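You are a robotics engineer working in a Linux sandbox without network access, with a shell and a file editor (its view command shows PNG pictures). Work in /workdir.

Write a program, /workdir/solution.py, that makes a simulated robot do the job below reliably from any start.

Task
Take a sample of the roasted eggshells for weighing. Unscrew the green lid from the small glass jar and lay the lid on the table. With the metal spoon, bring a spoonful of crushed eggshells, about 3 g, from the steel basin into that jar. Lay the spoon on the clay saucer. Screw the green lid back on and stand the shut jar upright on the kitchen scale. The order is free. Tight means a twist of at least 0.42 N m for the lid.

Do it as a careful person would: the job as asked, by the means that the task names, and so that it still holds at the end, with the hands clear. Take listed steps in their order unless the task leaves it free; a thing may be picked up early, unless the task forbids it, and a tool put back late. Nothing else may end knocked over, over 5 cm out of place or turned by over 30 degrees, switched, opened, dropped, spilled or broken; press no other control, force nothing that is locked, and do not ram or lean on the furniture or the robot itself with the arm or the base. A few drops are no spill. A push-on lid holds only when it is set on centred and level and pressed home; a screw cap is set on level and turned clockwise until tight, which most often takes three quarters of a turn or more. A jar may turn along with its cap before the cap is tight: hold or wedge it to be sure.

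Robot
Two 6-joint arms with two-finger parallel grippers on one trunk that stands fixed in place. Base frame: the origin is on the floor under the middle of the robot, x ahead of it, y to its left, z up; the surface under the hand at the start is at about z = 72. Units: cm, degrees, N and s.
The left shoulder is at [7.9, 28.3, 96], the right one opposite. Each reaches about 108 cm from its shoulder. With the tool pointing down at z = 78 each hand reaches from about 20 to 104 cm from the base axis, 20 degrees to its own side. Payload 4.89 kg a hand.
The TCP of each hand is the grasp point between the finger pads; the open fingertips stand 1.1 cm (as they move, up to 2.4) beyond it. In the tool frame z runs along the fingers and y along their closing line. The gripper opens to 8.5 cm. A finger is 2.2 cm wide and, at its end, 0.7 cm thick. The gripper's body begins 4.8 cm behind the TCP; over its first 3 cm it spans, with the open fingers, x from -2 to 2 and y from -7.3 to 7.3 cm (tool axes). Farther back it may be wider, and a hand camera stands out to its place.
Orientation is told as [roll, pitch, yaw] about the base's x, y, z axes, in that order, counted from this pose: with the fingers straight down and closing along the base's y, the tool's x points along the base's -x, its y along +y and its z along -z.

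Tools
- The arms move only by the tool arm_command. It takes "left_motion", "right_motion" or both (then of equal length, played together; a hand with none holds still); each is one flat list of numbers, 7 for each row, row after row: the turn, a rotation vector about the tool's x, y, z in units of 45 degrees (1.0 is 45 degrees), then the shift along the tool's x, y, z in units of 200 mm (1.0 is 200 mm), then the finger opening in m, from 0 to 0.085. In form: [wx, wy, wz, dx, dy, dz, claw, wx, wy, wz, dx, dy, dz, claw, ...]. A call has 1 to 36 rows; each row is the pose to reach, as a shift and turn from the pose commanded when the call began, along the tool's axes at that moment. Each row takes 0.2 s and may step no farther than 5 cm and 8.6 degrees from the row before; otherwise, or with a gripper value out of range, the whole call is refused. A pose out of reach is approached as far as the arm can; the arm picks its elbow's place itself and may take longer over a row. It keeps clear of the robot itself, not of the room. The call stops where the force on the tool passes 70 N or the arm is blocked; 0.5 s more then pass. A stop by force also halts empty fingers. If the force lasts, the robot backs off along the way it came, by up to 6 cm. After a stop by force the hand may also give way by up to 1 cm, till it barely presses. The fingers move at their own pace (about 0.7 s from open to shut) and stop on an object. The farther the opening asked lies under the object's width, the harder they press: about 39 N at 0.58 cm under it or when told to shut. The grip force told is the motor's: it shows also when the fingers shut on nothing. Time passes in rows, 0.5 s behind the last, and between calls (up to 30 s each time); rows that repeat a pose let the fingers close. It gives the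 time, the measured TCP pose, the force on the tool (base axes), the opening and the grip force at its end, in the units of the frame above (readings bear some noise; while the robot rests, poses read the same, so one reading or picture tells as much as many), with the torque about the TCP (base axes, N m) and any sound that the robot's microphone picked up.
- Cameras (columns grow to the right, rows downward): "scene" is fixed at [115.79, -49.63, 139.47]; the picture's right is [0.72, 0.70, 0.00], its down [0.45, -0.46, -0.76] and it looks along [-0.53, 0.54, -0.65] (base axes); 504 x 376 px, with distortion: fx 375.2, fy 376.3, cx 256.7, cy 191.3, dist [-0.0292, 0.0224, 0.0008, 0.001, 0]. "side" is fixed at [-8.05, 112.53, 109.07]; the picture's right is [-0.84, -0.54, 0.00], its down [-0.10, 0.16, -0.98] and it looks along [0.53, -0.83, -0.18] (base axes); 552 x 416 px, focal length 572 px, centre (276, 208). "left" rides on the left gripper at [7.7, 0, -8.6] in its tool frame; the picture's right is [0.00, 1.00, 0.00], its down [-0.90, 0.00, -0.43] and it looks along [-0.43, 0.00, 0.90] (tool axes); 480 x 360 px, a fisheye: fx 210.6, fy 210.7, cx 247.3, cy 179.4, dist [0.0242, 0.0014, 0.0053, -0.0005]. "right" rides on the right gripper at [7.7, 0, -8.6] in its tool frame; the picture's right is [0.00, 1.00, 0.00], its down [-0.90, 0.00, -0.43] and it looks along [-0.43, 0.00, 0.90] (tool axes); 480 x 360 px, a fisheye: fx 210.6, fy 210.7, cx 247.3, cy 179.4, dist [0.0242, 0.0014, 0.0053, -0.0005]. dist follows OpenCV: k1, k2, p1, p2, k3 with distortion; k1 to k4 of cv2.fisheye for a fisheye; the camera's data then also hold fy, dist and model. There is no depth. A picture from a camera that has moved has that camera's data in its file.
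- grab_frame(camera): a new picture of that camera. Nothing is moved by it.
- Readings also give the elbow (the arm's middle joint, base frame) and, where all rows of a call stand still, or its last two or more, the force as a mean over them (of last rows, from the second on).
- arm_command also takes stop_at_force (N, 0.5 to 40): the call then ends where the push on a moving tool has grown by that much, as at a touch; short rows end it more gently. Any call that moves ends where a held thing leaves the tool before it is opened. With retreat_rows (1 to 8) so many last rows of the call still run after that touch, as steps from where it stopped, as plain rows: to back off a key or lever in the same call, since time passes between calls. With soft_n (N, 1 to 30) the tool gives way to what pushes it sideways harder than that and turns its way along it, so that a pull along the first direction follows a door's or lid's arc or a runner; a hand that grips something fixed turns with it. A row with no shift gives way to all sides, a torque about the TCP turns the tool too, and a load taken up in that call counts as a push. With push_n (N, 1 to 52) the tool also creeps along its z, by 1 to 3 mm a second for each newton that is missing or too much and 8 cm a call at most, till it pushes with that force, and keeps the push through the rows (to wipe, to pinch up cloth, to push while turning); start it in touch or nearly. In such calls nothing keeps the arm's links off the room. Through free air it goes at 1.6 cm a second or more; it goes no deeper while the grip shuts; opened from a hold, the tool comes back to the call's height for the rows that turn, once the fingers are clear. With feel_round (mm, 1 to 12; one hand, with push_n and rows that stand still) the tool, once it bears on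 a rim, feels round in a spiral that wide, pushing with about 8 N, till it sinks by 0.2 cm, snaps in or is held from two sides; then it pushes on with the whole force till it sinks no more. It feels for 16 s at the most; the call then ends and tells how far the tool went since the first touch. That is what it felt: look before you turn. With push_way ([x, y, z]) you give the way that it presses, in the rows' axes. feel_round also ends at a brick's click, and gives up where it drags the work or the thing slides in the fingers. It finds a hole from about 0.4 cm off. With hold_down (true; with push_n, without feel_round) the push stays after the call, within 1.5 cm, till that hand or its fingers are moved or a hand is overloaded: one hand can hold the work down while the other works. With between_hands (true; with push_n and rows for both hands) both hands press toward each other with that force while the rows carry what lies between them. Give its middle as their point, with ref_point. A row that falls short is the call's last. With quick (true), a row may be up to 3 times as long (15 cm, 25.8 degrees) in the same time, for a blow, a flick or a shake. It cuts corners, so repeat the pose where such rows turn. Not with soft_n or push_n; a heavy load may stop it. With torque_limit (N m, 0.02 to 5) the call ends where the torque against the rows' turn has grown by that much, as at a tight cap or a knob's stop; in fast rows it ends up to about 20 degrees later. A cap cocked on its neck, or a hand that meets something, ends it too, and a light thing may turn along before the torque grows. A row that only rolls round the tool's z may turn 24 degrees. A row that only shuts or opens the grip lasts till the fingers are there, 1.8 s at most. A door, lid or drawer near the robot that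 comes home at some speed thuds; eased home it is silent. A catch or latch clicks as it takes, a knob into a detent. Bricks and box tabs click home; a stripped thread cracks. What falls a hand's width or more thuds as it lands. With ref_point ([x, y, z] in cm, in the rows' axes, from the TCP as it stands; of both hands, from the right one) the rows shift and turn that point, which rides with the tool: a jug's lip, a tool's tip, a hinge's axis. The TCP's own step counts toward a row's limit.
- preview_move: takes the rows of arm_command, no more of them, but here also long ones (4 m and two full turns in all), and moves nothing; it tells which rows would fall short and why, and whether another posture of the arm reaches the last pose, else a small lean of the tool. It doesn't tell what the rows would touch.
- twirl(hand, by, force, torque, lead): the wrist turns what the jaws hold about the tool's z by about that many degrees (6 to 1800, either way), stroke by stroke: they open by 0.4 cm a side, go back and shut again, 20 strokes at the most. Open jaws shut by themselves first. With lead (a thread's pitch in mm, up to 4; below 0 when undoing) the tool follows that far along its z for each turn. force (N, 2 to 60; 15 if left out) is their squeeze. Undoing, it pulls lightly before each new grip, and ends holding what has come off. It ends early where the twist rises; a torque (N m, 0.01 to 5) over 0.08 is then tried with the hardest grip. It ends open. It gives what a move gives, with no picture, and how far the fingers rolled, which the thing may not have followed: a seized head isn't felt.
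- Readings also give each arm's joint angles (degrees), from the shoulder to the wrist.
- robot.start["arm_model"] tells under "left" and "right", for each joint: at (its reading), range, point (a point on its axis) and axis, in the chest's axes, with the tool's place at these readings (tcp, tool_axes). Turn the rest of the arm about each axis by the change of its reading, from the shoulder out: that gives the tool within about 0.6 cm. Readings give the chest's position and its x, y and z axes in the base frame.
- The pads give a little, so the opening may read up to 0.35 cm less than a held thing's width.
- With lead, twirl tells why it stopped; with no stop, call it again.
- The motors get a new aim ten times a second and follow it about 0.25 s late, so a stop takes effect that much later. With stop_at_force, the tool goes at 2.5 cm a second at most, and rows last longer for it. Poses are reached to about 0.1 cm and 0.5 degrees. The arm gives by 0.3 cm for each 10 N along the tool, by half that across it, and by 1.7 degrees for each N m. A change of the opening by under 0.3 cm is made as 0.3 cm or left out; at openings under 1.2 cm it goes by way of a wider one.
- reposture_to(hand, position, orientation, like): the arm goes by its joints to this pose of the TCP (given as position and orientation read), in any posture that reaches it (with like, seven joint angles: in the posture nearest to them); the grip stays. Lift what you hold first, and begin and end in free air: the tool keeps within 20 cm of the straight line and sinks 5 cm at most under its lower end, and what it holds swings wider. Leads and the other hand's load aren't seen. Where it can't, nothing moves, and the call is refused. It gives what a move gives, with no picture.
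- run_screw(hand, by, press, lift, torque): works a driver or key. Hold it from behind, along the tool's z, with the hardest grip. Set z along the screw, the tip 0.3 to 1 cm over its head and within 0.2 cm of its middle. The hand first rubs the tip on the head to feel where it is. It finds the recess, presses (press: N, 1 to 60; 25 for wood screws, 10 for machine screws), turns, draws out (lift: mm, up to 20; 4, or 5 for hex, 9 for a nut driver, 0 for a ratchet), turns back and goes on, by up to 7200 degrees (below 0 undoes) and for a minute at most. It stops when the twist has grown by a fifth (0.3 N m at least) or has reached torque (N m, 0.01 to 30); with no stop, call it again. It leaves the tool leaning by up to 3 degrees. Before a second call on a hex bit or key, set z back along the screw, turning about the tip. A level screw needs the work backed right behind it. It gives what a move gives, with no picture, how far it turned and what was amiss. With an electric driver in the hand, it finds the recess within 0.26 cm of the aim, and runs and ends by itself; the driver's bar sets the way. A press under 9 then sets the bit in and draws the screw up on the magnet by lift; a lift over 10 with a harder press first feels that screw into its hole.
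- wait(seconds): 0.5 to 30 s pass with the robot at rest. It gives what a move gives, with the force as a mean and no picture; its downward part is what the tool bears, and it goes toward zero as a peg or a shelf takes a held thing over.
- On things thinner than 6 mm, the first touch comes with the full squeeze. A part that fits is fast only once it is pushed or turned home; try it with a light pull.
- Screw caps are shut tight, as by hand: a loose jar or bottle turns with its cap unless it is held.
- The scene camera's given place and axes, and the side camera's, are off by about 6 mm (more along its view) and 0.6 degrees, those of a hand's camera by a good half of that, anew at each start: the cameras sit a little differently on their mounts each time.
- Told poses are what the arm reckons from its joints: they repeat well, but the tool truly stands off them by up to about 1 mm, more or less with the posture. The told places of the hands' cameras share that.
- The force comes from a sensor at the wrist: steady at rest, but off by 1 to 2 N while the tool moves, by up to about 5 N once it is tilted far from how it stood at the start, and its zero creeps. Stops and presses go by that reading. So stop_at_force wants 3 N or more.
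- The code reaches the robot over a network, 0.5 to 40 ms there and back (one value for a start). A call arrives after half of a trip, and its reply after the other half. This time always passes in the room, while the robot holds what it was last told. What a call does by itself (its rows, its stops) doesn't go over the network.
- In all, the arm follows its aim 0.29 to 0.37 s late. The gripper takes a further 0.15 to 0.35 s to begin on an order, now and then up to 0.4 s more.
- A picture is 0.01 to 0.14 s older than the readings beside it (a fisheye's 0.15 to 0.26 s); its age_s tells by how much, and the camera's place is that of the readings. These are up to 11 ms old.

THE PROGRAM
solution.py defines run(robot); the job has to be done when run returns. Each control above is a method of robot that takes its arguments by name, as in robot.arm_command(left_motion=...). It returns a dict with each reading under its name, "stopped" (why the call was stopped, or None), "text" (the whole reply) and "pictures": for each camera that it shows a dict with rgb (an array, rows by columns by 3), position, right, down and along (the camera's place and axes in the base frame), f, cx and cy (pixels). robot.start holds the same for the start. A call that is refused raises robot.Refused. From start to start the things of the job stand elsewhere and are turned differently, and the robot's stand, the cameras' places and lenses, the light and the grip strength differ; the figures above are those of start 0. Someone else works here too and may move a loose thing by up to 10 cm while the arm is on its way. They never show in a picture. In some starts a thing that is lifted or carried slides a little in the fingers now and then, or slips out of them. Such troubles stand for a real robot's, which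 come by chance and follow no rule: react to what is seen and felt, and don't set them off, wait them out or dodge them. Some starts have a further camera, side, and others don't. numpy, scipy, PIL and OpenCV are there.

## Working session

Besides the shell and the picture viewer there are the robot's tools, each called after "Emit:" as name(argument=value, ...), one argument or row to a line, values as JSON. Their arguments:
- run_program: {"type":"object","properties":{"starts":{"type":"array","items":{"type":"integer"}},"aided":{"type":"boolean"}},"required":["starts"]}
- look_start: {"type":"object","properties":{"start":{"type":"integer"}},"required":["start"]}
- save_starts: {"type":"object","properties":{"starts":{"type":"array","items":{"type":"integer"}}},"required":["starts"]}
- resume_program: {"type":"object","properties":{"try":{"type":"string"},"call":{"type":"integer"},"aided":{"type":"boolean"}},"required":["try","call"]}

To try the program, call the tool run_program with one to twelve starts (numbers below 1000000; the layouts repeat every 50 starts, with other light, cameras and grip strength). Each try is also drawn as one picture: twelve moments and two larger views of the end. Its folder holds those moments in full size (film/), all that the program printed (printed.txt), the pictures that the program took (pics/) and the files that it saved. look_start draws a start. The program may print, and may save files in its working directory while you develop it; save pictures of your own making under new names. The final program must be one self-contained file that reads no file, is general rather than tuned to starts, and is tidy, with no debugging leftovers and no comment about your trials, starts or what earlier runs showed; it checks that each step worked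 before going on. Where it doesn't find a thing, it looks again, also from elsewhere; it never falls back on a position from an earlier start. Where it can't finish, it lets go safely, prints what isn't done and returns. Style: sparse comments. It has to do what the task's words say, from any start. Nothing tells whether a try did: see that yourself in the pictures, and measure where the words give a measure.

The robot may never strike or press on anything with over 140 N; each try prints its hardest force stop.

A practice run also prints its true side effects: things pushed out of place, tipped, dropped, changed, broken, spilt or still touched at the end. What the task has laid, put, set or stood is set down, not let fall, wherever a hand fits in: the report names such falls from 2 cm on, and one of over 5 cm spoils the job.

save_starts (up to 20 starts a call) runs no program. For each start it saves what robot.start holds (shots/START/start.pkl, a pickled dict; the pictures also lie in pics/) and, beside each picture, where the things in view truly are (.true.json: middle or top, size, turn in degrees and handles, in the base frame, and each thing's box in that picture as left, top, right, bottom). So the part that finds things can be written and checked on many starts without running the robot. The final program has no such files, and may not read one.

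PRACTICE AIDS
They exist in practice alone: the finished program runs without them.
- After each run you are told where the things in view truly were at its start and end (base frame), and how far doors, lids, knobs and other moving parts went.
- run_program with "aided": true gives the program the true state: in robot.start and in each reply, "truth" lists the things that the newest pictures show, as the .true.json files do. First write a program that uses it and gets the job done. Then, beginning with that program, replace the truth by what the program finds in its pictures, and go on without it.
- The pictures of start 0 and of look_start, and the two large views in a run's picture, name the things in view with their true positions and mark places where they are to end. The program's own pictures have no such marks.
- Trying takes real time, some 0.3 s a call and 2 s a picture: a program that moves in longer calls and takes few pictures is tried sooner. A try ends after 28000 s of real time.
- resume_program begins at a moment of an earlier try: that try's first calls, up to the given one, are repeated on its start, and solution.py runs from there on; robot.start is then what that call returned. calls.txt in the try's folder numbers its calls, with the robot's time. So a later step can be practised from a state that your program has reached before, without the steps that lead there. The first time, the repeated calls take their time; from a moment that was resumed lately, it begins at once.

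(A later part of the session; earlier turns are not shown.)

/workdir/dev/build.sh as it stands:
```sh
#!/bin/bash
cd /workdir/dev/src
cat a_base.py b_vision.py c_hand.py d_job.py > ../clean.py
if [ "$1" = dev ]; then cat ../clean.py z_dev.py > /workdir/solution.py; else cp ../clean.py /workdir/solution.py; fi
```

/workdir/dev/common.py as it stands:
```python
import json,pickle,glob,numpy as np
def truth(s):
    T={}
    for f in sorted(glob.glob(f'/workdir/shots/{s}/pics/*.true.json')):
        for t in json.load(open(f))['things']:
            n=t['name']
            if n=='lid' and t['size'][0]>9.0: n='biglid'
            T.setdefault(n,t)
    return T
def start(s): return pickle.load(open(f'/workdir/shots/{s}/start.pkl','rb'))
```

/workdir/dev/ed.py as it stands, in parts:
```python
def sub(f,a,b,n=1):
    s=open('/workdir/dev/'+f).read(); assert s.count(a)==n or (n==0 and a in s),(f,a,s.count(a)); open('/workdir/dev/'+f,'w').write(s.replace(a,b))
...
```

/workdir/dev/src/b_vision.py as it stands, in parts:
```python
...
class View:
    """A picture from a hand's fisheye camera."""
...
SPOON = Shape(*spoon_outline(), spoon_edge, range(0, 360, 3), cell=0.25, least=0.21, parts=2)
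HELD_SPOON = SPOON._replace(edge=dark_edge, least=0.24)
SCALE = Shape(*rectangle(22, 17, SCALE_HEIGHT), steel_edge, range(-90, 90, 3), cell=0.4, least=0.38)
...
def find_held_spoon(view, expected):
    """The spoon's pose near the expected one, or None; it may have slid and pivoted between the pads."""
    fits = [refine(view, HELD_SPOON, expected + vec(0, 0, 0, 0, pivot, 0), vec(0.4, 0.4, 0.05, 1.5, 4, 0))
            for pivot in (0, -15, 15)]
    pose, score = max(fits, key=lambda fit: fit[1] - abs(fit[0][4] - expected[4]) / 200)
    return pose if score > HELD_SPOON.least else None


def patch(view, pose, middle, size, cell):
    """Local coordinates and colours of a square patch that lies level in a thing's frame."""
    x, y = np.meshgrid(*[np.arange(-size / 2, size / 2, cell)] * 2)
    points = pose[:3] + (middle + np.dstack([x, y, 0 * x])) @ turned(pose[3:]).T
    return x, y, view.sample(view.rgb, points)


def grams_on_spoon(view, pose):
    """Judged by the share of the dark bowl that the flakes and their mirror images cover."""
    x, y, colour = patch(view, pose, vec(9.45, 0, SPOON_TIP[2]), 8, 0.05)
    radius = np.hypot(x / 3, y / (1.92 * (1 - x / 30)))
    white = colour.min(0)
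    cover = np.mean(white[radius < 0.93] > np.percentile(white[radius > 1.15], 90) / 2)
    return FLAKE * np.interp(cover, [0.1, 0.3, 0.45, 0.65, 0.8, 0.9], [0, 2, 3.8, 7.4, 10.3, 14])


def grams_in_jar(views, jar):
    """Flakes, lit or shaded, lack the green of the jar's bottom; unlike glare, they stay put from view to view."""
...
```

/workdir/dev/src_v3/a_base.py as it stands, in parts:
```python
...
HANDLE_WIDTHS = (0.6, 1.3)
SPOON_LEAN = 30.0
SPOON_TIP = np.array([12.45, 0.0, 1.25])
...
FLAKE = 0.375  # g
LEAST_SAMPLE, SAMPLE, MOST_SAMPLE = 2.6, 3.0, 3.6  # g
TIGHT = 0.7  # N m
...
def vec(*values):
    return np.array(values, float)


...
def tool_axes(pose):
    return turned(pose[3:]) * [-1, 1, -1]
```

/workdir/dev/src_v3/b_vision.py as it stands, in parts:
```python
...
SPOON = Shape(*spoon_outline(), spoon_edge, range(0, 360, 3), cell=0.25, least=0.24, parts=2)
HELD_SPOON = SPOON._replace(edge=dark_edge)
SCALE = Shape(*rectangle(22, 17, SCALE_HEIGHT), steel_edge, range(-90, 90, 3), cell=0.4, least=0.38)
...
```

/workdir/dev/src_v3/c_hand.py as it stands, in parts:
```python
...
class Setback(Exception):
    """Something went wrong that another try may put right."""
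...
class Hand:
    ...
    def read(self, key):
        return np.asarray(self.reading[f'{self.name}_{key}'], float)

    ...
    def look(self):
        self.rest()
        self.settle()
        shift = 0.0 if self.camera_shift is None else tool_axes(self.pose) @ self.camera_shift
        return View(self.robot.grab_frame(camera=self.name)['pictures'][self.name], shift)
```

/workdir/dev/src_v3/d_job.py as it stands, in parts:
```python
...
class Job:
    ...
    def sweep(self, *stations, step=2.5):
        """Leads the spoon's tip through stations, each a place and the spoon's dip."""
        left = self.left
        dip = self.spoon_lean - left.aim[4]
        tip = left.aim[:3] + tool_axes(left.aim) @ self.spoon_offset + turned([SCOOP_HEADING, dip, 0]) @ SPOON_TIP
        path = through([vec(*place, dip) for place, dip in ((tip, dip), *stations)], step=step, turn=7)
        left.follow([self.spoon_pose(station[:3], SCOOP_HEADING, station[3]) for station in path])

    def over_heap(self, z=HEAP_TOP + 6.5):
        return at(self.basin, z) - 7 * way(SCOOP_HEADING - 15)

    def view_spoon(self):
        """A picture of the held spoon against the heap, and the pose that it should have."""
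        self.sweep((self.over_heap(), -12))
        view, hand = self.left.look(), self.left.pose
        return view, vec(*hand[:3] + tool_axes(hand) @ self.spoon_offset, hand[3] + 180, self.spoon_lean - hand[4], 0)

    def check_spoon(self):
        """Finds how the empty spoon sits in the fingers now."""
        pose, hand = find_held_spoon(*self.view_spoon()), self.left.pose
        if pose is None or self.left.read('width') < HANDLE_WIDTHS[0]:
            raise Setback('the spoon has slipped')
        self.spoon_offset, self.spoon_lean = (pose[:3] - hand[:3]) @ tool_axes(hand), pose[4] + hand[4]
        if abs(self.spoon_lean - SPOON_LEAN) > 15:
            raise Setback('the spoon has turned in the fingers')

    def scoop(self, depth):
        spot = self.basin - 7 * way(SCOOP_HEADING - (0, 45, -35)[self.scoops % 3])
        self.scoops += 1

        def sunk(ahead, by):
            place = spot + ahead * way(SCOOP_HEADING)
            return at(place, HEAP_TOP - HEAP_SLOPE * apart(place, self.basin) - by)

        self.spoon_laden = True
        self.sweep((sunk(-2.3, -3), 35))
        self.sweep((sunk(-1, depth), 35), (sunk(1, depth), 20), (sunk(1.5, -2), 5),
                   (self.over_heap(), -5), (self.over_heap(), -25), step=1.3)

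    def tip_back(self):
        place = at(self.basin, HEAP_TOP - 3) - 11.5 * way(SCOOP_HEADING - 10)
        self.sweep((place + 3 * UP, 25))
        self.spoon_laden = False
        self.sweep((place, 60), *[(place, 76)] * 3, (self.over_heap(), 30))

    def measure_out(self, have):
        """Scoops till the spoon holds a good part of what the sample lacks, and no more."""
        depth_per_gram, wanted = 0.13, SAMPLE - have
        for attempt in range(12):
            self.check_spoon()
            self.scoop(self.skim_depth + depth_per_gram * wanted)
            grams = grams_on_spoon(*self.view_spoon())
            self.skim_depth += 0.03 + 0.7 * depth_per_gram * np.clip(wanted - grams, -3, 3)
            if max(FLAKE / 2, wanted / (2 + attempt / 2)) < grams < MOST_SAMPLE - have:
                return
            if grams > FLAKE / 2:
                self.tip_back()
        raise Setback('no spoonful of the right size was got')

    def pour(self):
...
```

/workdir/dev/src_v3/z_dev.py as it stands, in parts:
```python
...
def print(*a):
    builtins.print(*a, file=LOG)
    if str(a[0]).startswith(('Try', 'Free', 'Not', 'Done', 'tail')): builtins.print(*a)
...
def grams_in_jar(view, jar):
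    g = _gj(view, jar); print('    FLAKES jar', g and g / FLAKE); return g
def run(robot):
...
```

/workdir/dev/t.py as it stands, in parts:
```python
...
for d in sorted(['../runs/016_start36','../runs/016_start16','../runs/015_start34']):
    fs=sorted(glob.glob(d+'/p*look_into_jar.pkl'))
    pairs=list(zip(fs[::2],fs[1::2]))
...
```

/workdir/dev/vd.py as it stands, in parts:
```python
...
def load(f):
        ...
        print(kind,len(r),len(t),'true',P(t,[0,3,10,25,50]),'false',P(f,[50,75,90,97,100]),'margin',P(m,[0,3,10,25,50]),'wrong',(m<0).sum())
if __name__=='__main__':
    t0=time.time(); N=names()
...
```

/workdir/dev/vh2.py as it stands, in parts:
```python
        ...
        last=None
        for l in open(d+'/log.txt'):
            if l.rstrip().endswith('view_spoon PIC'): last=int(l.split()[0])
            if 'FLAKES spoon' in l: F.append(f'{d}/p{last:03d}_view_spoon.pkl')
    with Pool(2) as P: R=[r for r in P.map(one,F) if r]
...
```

View /workdir/dev/m2.png

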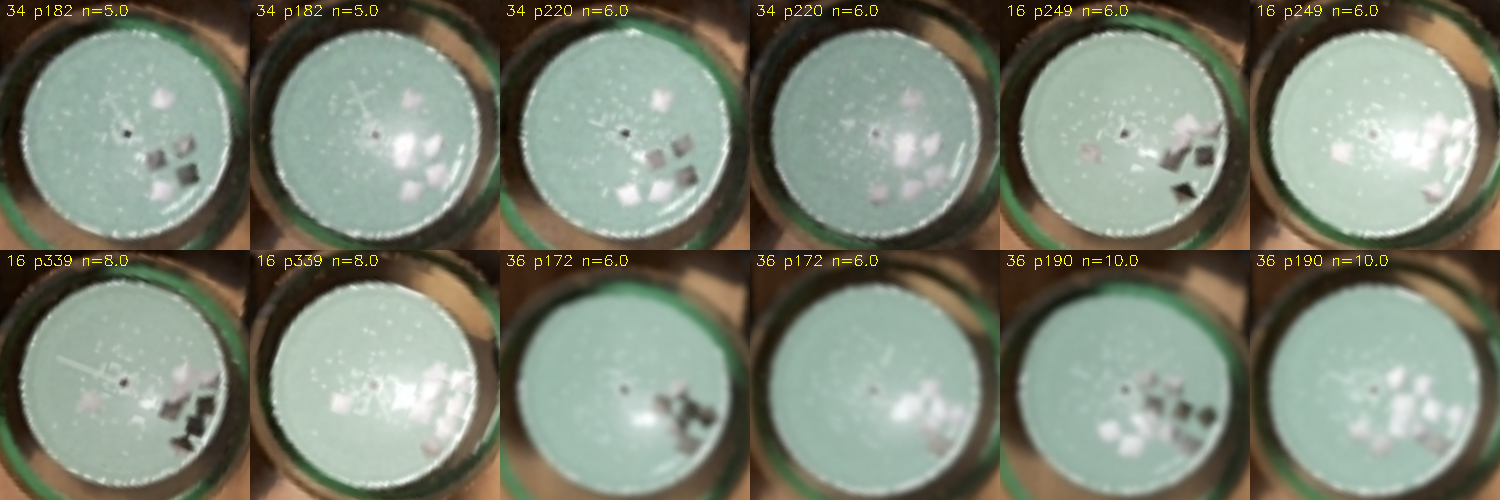

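View /workdir/dev/m.png

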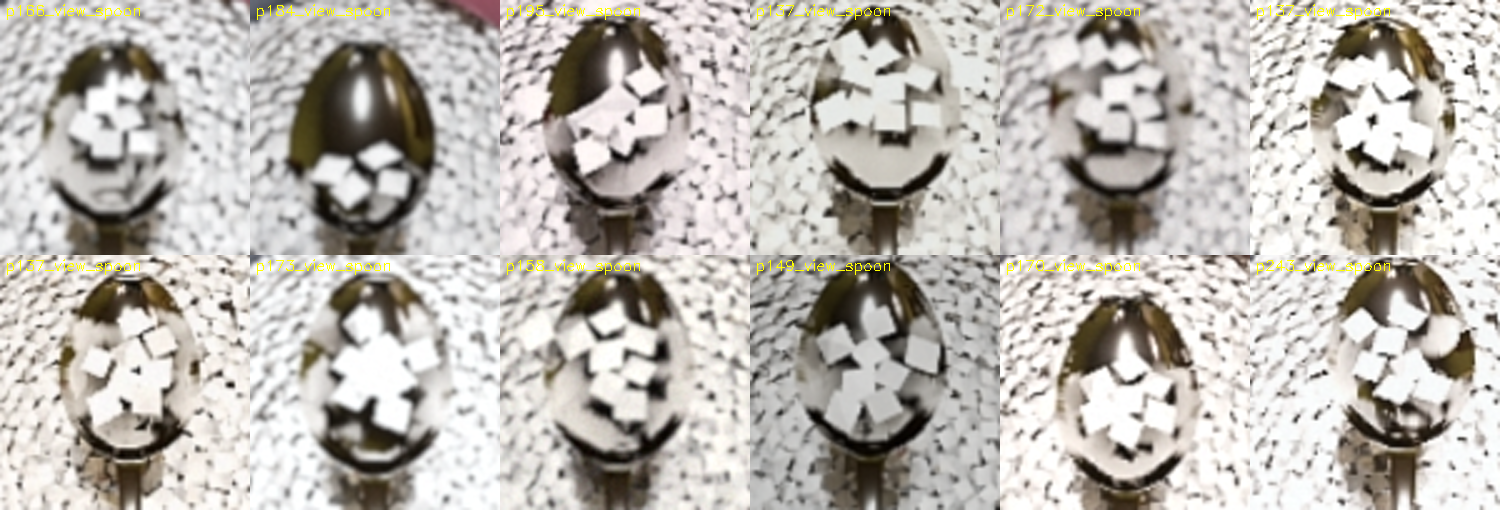

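```bash
cd /workdir/dev; cat > vh3.py <<'EOF'
from vd import *
def V(f):
    p=pickle.load(open(f,'rb')); return p,View(p,0 if p['shift'] is None else tool_axes(p['pose']['left'])@p['shift'])
def crop(a):
    f,n=a; p,v=V(f); hand=p['pose']['left']; off,lean=p['held']; e=vec(*hand[:3]+tool_axes(hand)@off,hand[3]+180,lean-hand[4],0)
    r=find_held_spoon(v,e); r=e if r is None else r
    return f,n,patch(v,r,vec(9.45,0,SPOON_TIP[2]),8,0.05)[2]
if __name__=='__main__':
    F=[]
    for d in sorted(glob.glob('../runs/01[4-9]_*')):
        if not os.path.exists(d+'/log.txt'): continue
        pics=[]; have=0; last=None
        for l in open(d+'/log.txt'):
            if l.rstrip().endswith(' PIC'): pics.append(glob.glob(f'{d}/p{int(l.split()[0]):03d}_*.pkl')[0])
            if 'FLAKES spoon' in l and 'held' in V(pics[-1])[0]: last=[pics[-1],None]; F.append(last)
            if 'FLAKES jar' in l and 'look_into' in pics[-2]:
                g=grams_in_jar([V(f)[1] for f in pics[-2:]],V(pics[-1])[0]['jar'])
                if g is not None:
                    if last: last[1]=round(g/FLAKE-have)
                    have=g/FLAKE; last=None
    with Pool(2) as P: R=P.map(crop,F)
    pickle.dump(R,open('vh3.pk','wb')); ims=[]
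    for i,(f,n,c) in enumerate(R):
        im=np.uint8(np.moveaxis(c,0,-1))[20:140,5:155,::-1].copy(); cv2.putText(im,f'{i}:{"" if n is None else n}',(2,12),0,.45,(0,0,255),1); ims.append(im)
    while len(ims)%10: ims.append(ims[0]*0)
    cv2.imwrite('m.png',np.vstack([np.hstack(ims[i:i+10]) for i in range(0,len(ims),10)]))
EOF
OMP_NUM_THREADS=1 python vh3.py
```

```text
(no output)
```

View /workdir/dev/m.png

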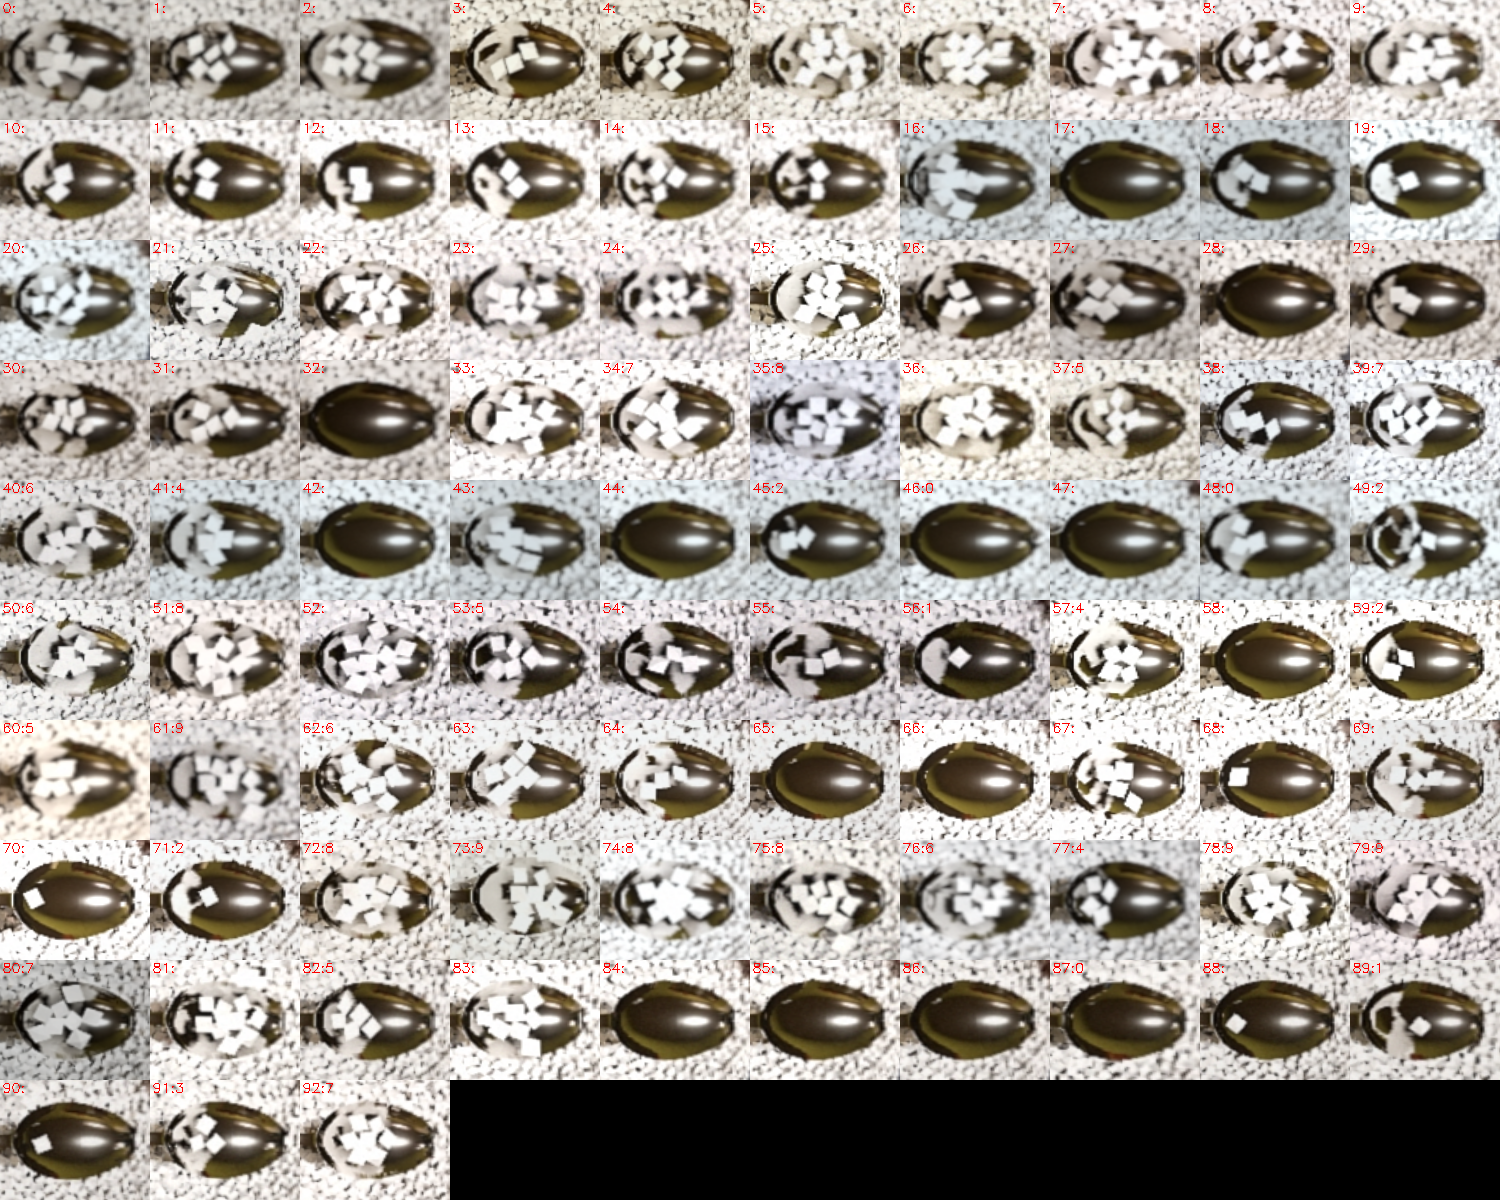

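```bash
cd /workdir/dev; ./sm 015 60 | grep "start25:" | cut -c1-420; cat > t.py <<'EOF'
import pickle,numpy as np
from scipy import ndimage
np.set_printoptions(precision=2,suppress=True,linewidth=200)
R=pickle.load(open('vh3.pk','rb'))
H={3:3,10:2,11:2,12:2,13:2,14:3,15:2,17:0,18:2,19:1,26:3,28:0,32:0,38:3,42:0,48:3,55:2,58:0,64:3,67:4,68:1,70:1,88:1,90:1,73:10,65:0}
x,y=np.meshgrid(*[np.arange(-4,4,.05)]*2); rad=np.hypot(x/3,y/(1.92*(1-x/30)))
D=[(i,H.get(i,n),c) for i,(f,n,c) in enumerate(R) if H.get(i,n) is not None]; N=np.array([d[1] for d in D])
def cov(c,k,q=90,r=.93,op=0,ch='min'):
    w=c.min(0) if ch=='min' else c.mean(0)
    if op: w=ndimage.grey_opening(w,size=op)
    return np.mean(w[rad<r]>np.percentile(w[rad>1.15],q)*k)
c0=np.array([cov(d[2],.5) for d in D]); cur=np.interp(c0,[0.1,0.3,0.45,0.65,0.8,0.9],[0,2,3.8,7.4,10.3,14])
print('current rms',np.sqrt(((cur-N)**2).mean()),'empty',c0[N==0],'one',c0[N==1])
res=[]
for ch in ('min','mean'):
 for op in (0,7):
  for q in (90,97):
   for k in (.8,.86,.9,.93,.96,.99,1.02):
    c1=np.array([cov(d[2],k,q,.93,op,ch) for d in D])
    for name,A in (('1',np.c_[c1,c1*0+1]),('2',np.c_[c1,c0,c1*0+1])):
        w=np.linalg.lstsq(A,N,rcond=None)[0]; e=A@w-N; res.append((np.sqrt((e**2).mean()).round(2),np.abs(e).max().round(1),ch,op,q,k,name,w))
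res.sort(key=lambda r:r[0]); print(*res[:12],sep='\n')
EOF
python t.py
```

```text
== 015_start25: s4.8(1.10) JAR=4.0@142 s1.4(1.22) s5.7(1.34) s0.0(1.31) s1.3(1.47) JAR=6.0@188 s1.7(1.59) JAR=6.0@206 s0.0(1.63) s3.1(1.73) [228 spoon the sample into the jar: the spoon has turned in the f] JAR=6.0@242 s2.3(1.72) JAR=10.0@276 [403 Done.] 
current rms 0.9396752145443202 empty [0.08 0.07 0.07 0.06 0.07 0.07 0.06 0.05] one [0.26 0.24 0.12 0.12 0.11 0.28 0.12]
(np.float64(0.7), np.float64(2.8), 'min', 7, 90, 0.99, '2', array([23.25,  4.98, -0.48]))
(np.float64(0.74), np.float64(2.8), 'mean', 7, 90, 0.99, '2', array([22.01,  5.38, -0.54]))
(np.float64(0.79), np.float64(2.9), 'min', 7, 90, 0.96, '2', array([19.39,  5.58, -0.68]))
(np.float64(0.79), np.float64(3.1), 'mean', 7, 90, 1.02, '2', array([13.97,  9.15, -0.78]))
(np.float64(0.8), np.float64(3.1), 'min', 7, 90, 1.02, '2', array([13.11,  9.32, -0.8 ]))
(np.float64(0.82), np.float64(2.7), 'min', 7, 90, 0.99, '1', array([35.76,  0.23]))
(np.float64(0.84), np.float64(3.0), 'min', 0, 90, 0.99, '2', array([17.08,  8.33, -1.06]))
(np.float64(0.85), np.float64(3.4), 'min', 7, 97, 0.96, '2', array([18.39,  6.66, -0.7 ]))
(np.float64(0.86), np.float64(3.5), 'min', 7, 97, 0.99, '2', array([15.33,  8.61, -0.83]))
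(np.float64(0.86), np.float64(3.0), 'mean', 7, 90, 0.96, '2', array([16.45,  6.55, -0.78]))
(np.float64(0.86), np.float64(3.5), 'mean', 7, 97, 0.99, '2', array([15.05,  8.63, -0.84]))
(np.float64(0.87), np.float64(2.7), 'mean', 7, 90, 0.99, '1', array([35.51,  0.21]))
```

```bash
cd /workdir/dev; cat ed.py; python - <<'EOF'
from ed import *
sub(B,"SPOON._replace(edge=dark_edge, least=0.24)","SPOON._replace(edge=dark_edge)")
sub(B,"[0.1, 0.3, 0.45, 0.65, 0.8, 0.9], [0, 2, 3.8, 7.4, 10.3, 14]","[0.09, 0.12, 0.3, 0.45, 0.65, 0.8, 0.9], [0, 1, 2.2, 3.9, 7.5, 10.3, 14]")
s=open(D).read()
a=s.index("    def view_spoon(self):"); b=s.index("    def scoop(self, depth):")
s=s[:a]+'''    def check_spoon(self):
        """Sees, against the white heap, how the spoon now sits in the fingers; returns the grams on it."""
        self.sweep((self.over_heap(), -12))
        view, hand = self.left.look(), self.left.pose
        expected = vec(*hand[:3] + tool_axes(hand) @ self.spoon_offset, hand[3] + 180, self.spoon_lean - hand[4], 0)
        pose = find_held_spoon(view, expected)
        if pose is None or self.left.read('width') < HANDLE_WIDTHS[0]:
            raise Setback('the spoon has slipped')
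        self.spoon_offset, self.spoon_lean = (pose[:3] - hand[:3]) @ tool_axes(hand), pose[4] + hand[4]
        if abs(self.spoon_lean - SPOON_LEAN) > 15:
            raise Setback('the spoon has turned in the fingers')
        return grams_on_spoon(view, pose)

'''+s[b:]
open(D,'w').write(s)
sub(D,'''        for attempt in range(12):
            self.check_spoon()
            self.scoop(self.skim_depth + depth_per_gram * wanted)
            grams = grams_on_spoon(*self.view_spoon())
''','''        self.check_spoon()
        for attempt in range(12):
            self.scoop(self.skim_depth + depth_per_gram * wanted)
            grams = self.check_spoon()
''')
sub(D,'''            if grams > FLAKE / 2:
                self.tip_back()
''','''            if grams > FLAKE / 2:
                self.tip_back()
                self.check_spoon()
''')
sub(A,"2.6, 3.0, 3.6","2.6, 3.0, 3.45")
EOF
./build.sh dev; python mock.py 'range(4)' 0.01 2>&1 | tail -20
```

```text
def sub(f,a,b,n=1):
    s=open('/workdir/dev/'+f).read(); assert s.count(a)==n or (n==0 and a in s),(f,a,s.count(a)); open('/workdir/dev/'+f,'w').write(s.replace(a,b))
def cut(f,a,b,new):
    s=open('/workdir/dev/'+f).read(); i=s.index(a); j=s.index(b,i) if b else len(s); open('/workdir/dev/'+f,'w').write(s[:i]+new+s[j:])
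A,B,C,D,Z=('src/'+n+'.py' for n in ('a_base','b_vision','c_hand','d_job','z_dev'))
0 t 321 calls 306 pics 44 ['Trying to find the things: the right arm stopped: blocked.', 'Trying to make room beside the basin: the left arm stopped: blocked.', 'Trying to make room beside the basin: the left arm stopped: blocked.', 'Trying to steady the jar: the left arm stopped: blocked.', 'Trying to spoon the sample into the jar: the left arm stopped: blocked.', 'Trying to spoon the sample into the jar: the left arm stopped: blocked.', 'Trying to spoon the sample into the jar: the left arm stopped: blocked.', 'Trying to spoon the sample into the jar: the left arm stopped: blocked.', 'Freeing the hands: the left arm stopped: blocked.', 'Trying to spoon the sample into the jar: the left arm stopped: blocked.', 'Not done: spoon the sample into the jar; screw the lid on; stand the jar on the scale; lay the spoon on the saucer.']
1 t 431 calls 406 pics 61 ['Trying to make room beside the basin: the left arm stopped: blocked.', 'Trying to make room beside the basin: the left arm stopped: blocked.', 'Trying to steady the jar: the right arm stopped: blocked.', 'Trying to steady the jar: the right arm stopped: blocked.', 'Trying to take the lid off: the left arm stopped: blocked.', 'Trying to spoon the sample into the jar: the left arm stopped: blocked.', 'Freeing the hands: the left arm stopped: blocked.', 'Freeing the hands: the left arm stopped: blocked.', 'Trying to spoon the sample into the jar: the left arm stopped: blocked.', 'Done.']
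2 t 554 calls 572 pics 92 ['Trying to make room beside the basin: the left arm stopped: blocked.', 'Trying to make room beside the basin: the left arm stopped: blocked.', 'Trying to make room beside the basin: the left arm stopped: blocked.', 'Trying to steady the jar: the jar has moved.', 'Freeing the hands: the right arm stopped: blocked.', 'Trying to steady the jar: the right arm stopped: blocked.', 'Trying to spoon the sample into the jar: the left arm stopped: blocked.', 'Trying to spoon the sample into the jar: the left arm stopped: blocked.', 'Trying to spoon the sample into the jar: the left arm stopped: blocked.', 'Freeing the hands: the left arm stopped: blocked.', 'Trying to spoon the sample into the jar: the left arm stopped: blocked.', 'Trying to stand the jar on the scale: the left arm stopped: blocked.', 'Trying to stand the jar on the scale: the right arm stopped: blocked.', 'Trying to stand the jar on the scale: the right arm stopped: blocked.', 'Trying to stand the jar on the scale: the right arm stopped: blocked.', 'Trying to stand the jar on the scale: the right arm stopped: blocked.', 'Not done: stand the jar on the scale; lay the spoon on the saucer.']
3 t 519 calls 502 pics 68 ['Trying to find the things: the right arm stopped: blocked.', 'Trying to steady the jar: the left arm stopped: blocked.', 'Trying to steady the jar: the left arm stopped: blocked.', 'Trying to steady the jar: the left arm stopped: blocked.', 'Trying to take the lid off: the left arm stopped: blocked.', 'Trying to take the lid off: the left arm stopped: blocked.', 'Trying to spoon the sample into the jar: the left arm stopped: blocked.', 'Trying to spoon the sample into the jar: the left arm stopped: blocked.', 'Trying to spoon the sample into the jar: the left arm stopped: blocked.',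 'Trying to lay the spoon on the saucer: the left arm stopped: blocked.', 'Trying to lay the spoon on the saucer: the left arm stopped: blocked.', 'Trying to lay the spoon on the saucer: the left arm stopped: blocked.', 'Trying to lay the spoon on the saucer: the left arm stopped: blocked.', 'Trying to lay the spoon on the saucer: the left arm stopped: blocked.', 'Freeing the hands: the left arm stopped: blocked.', 'Not done: lay the spoon on the saucer.']
```

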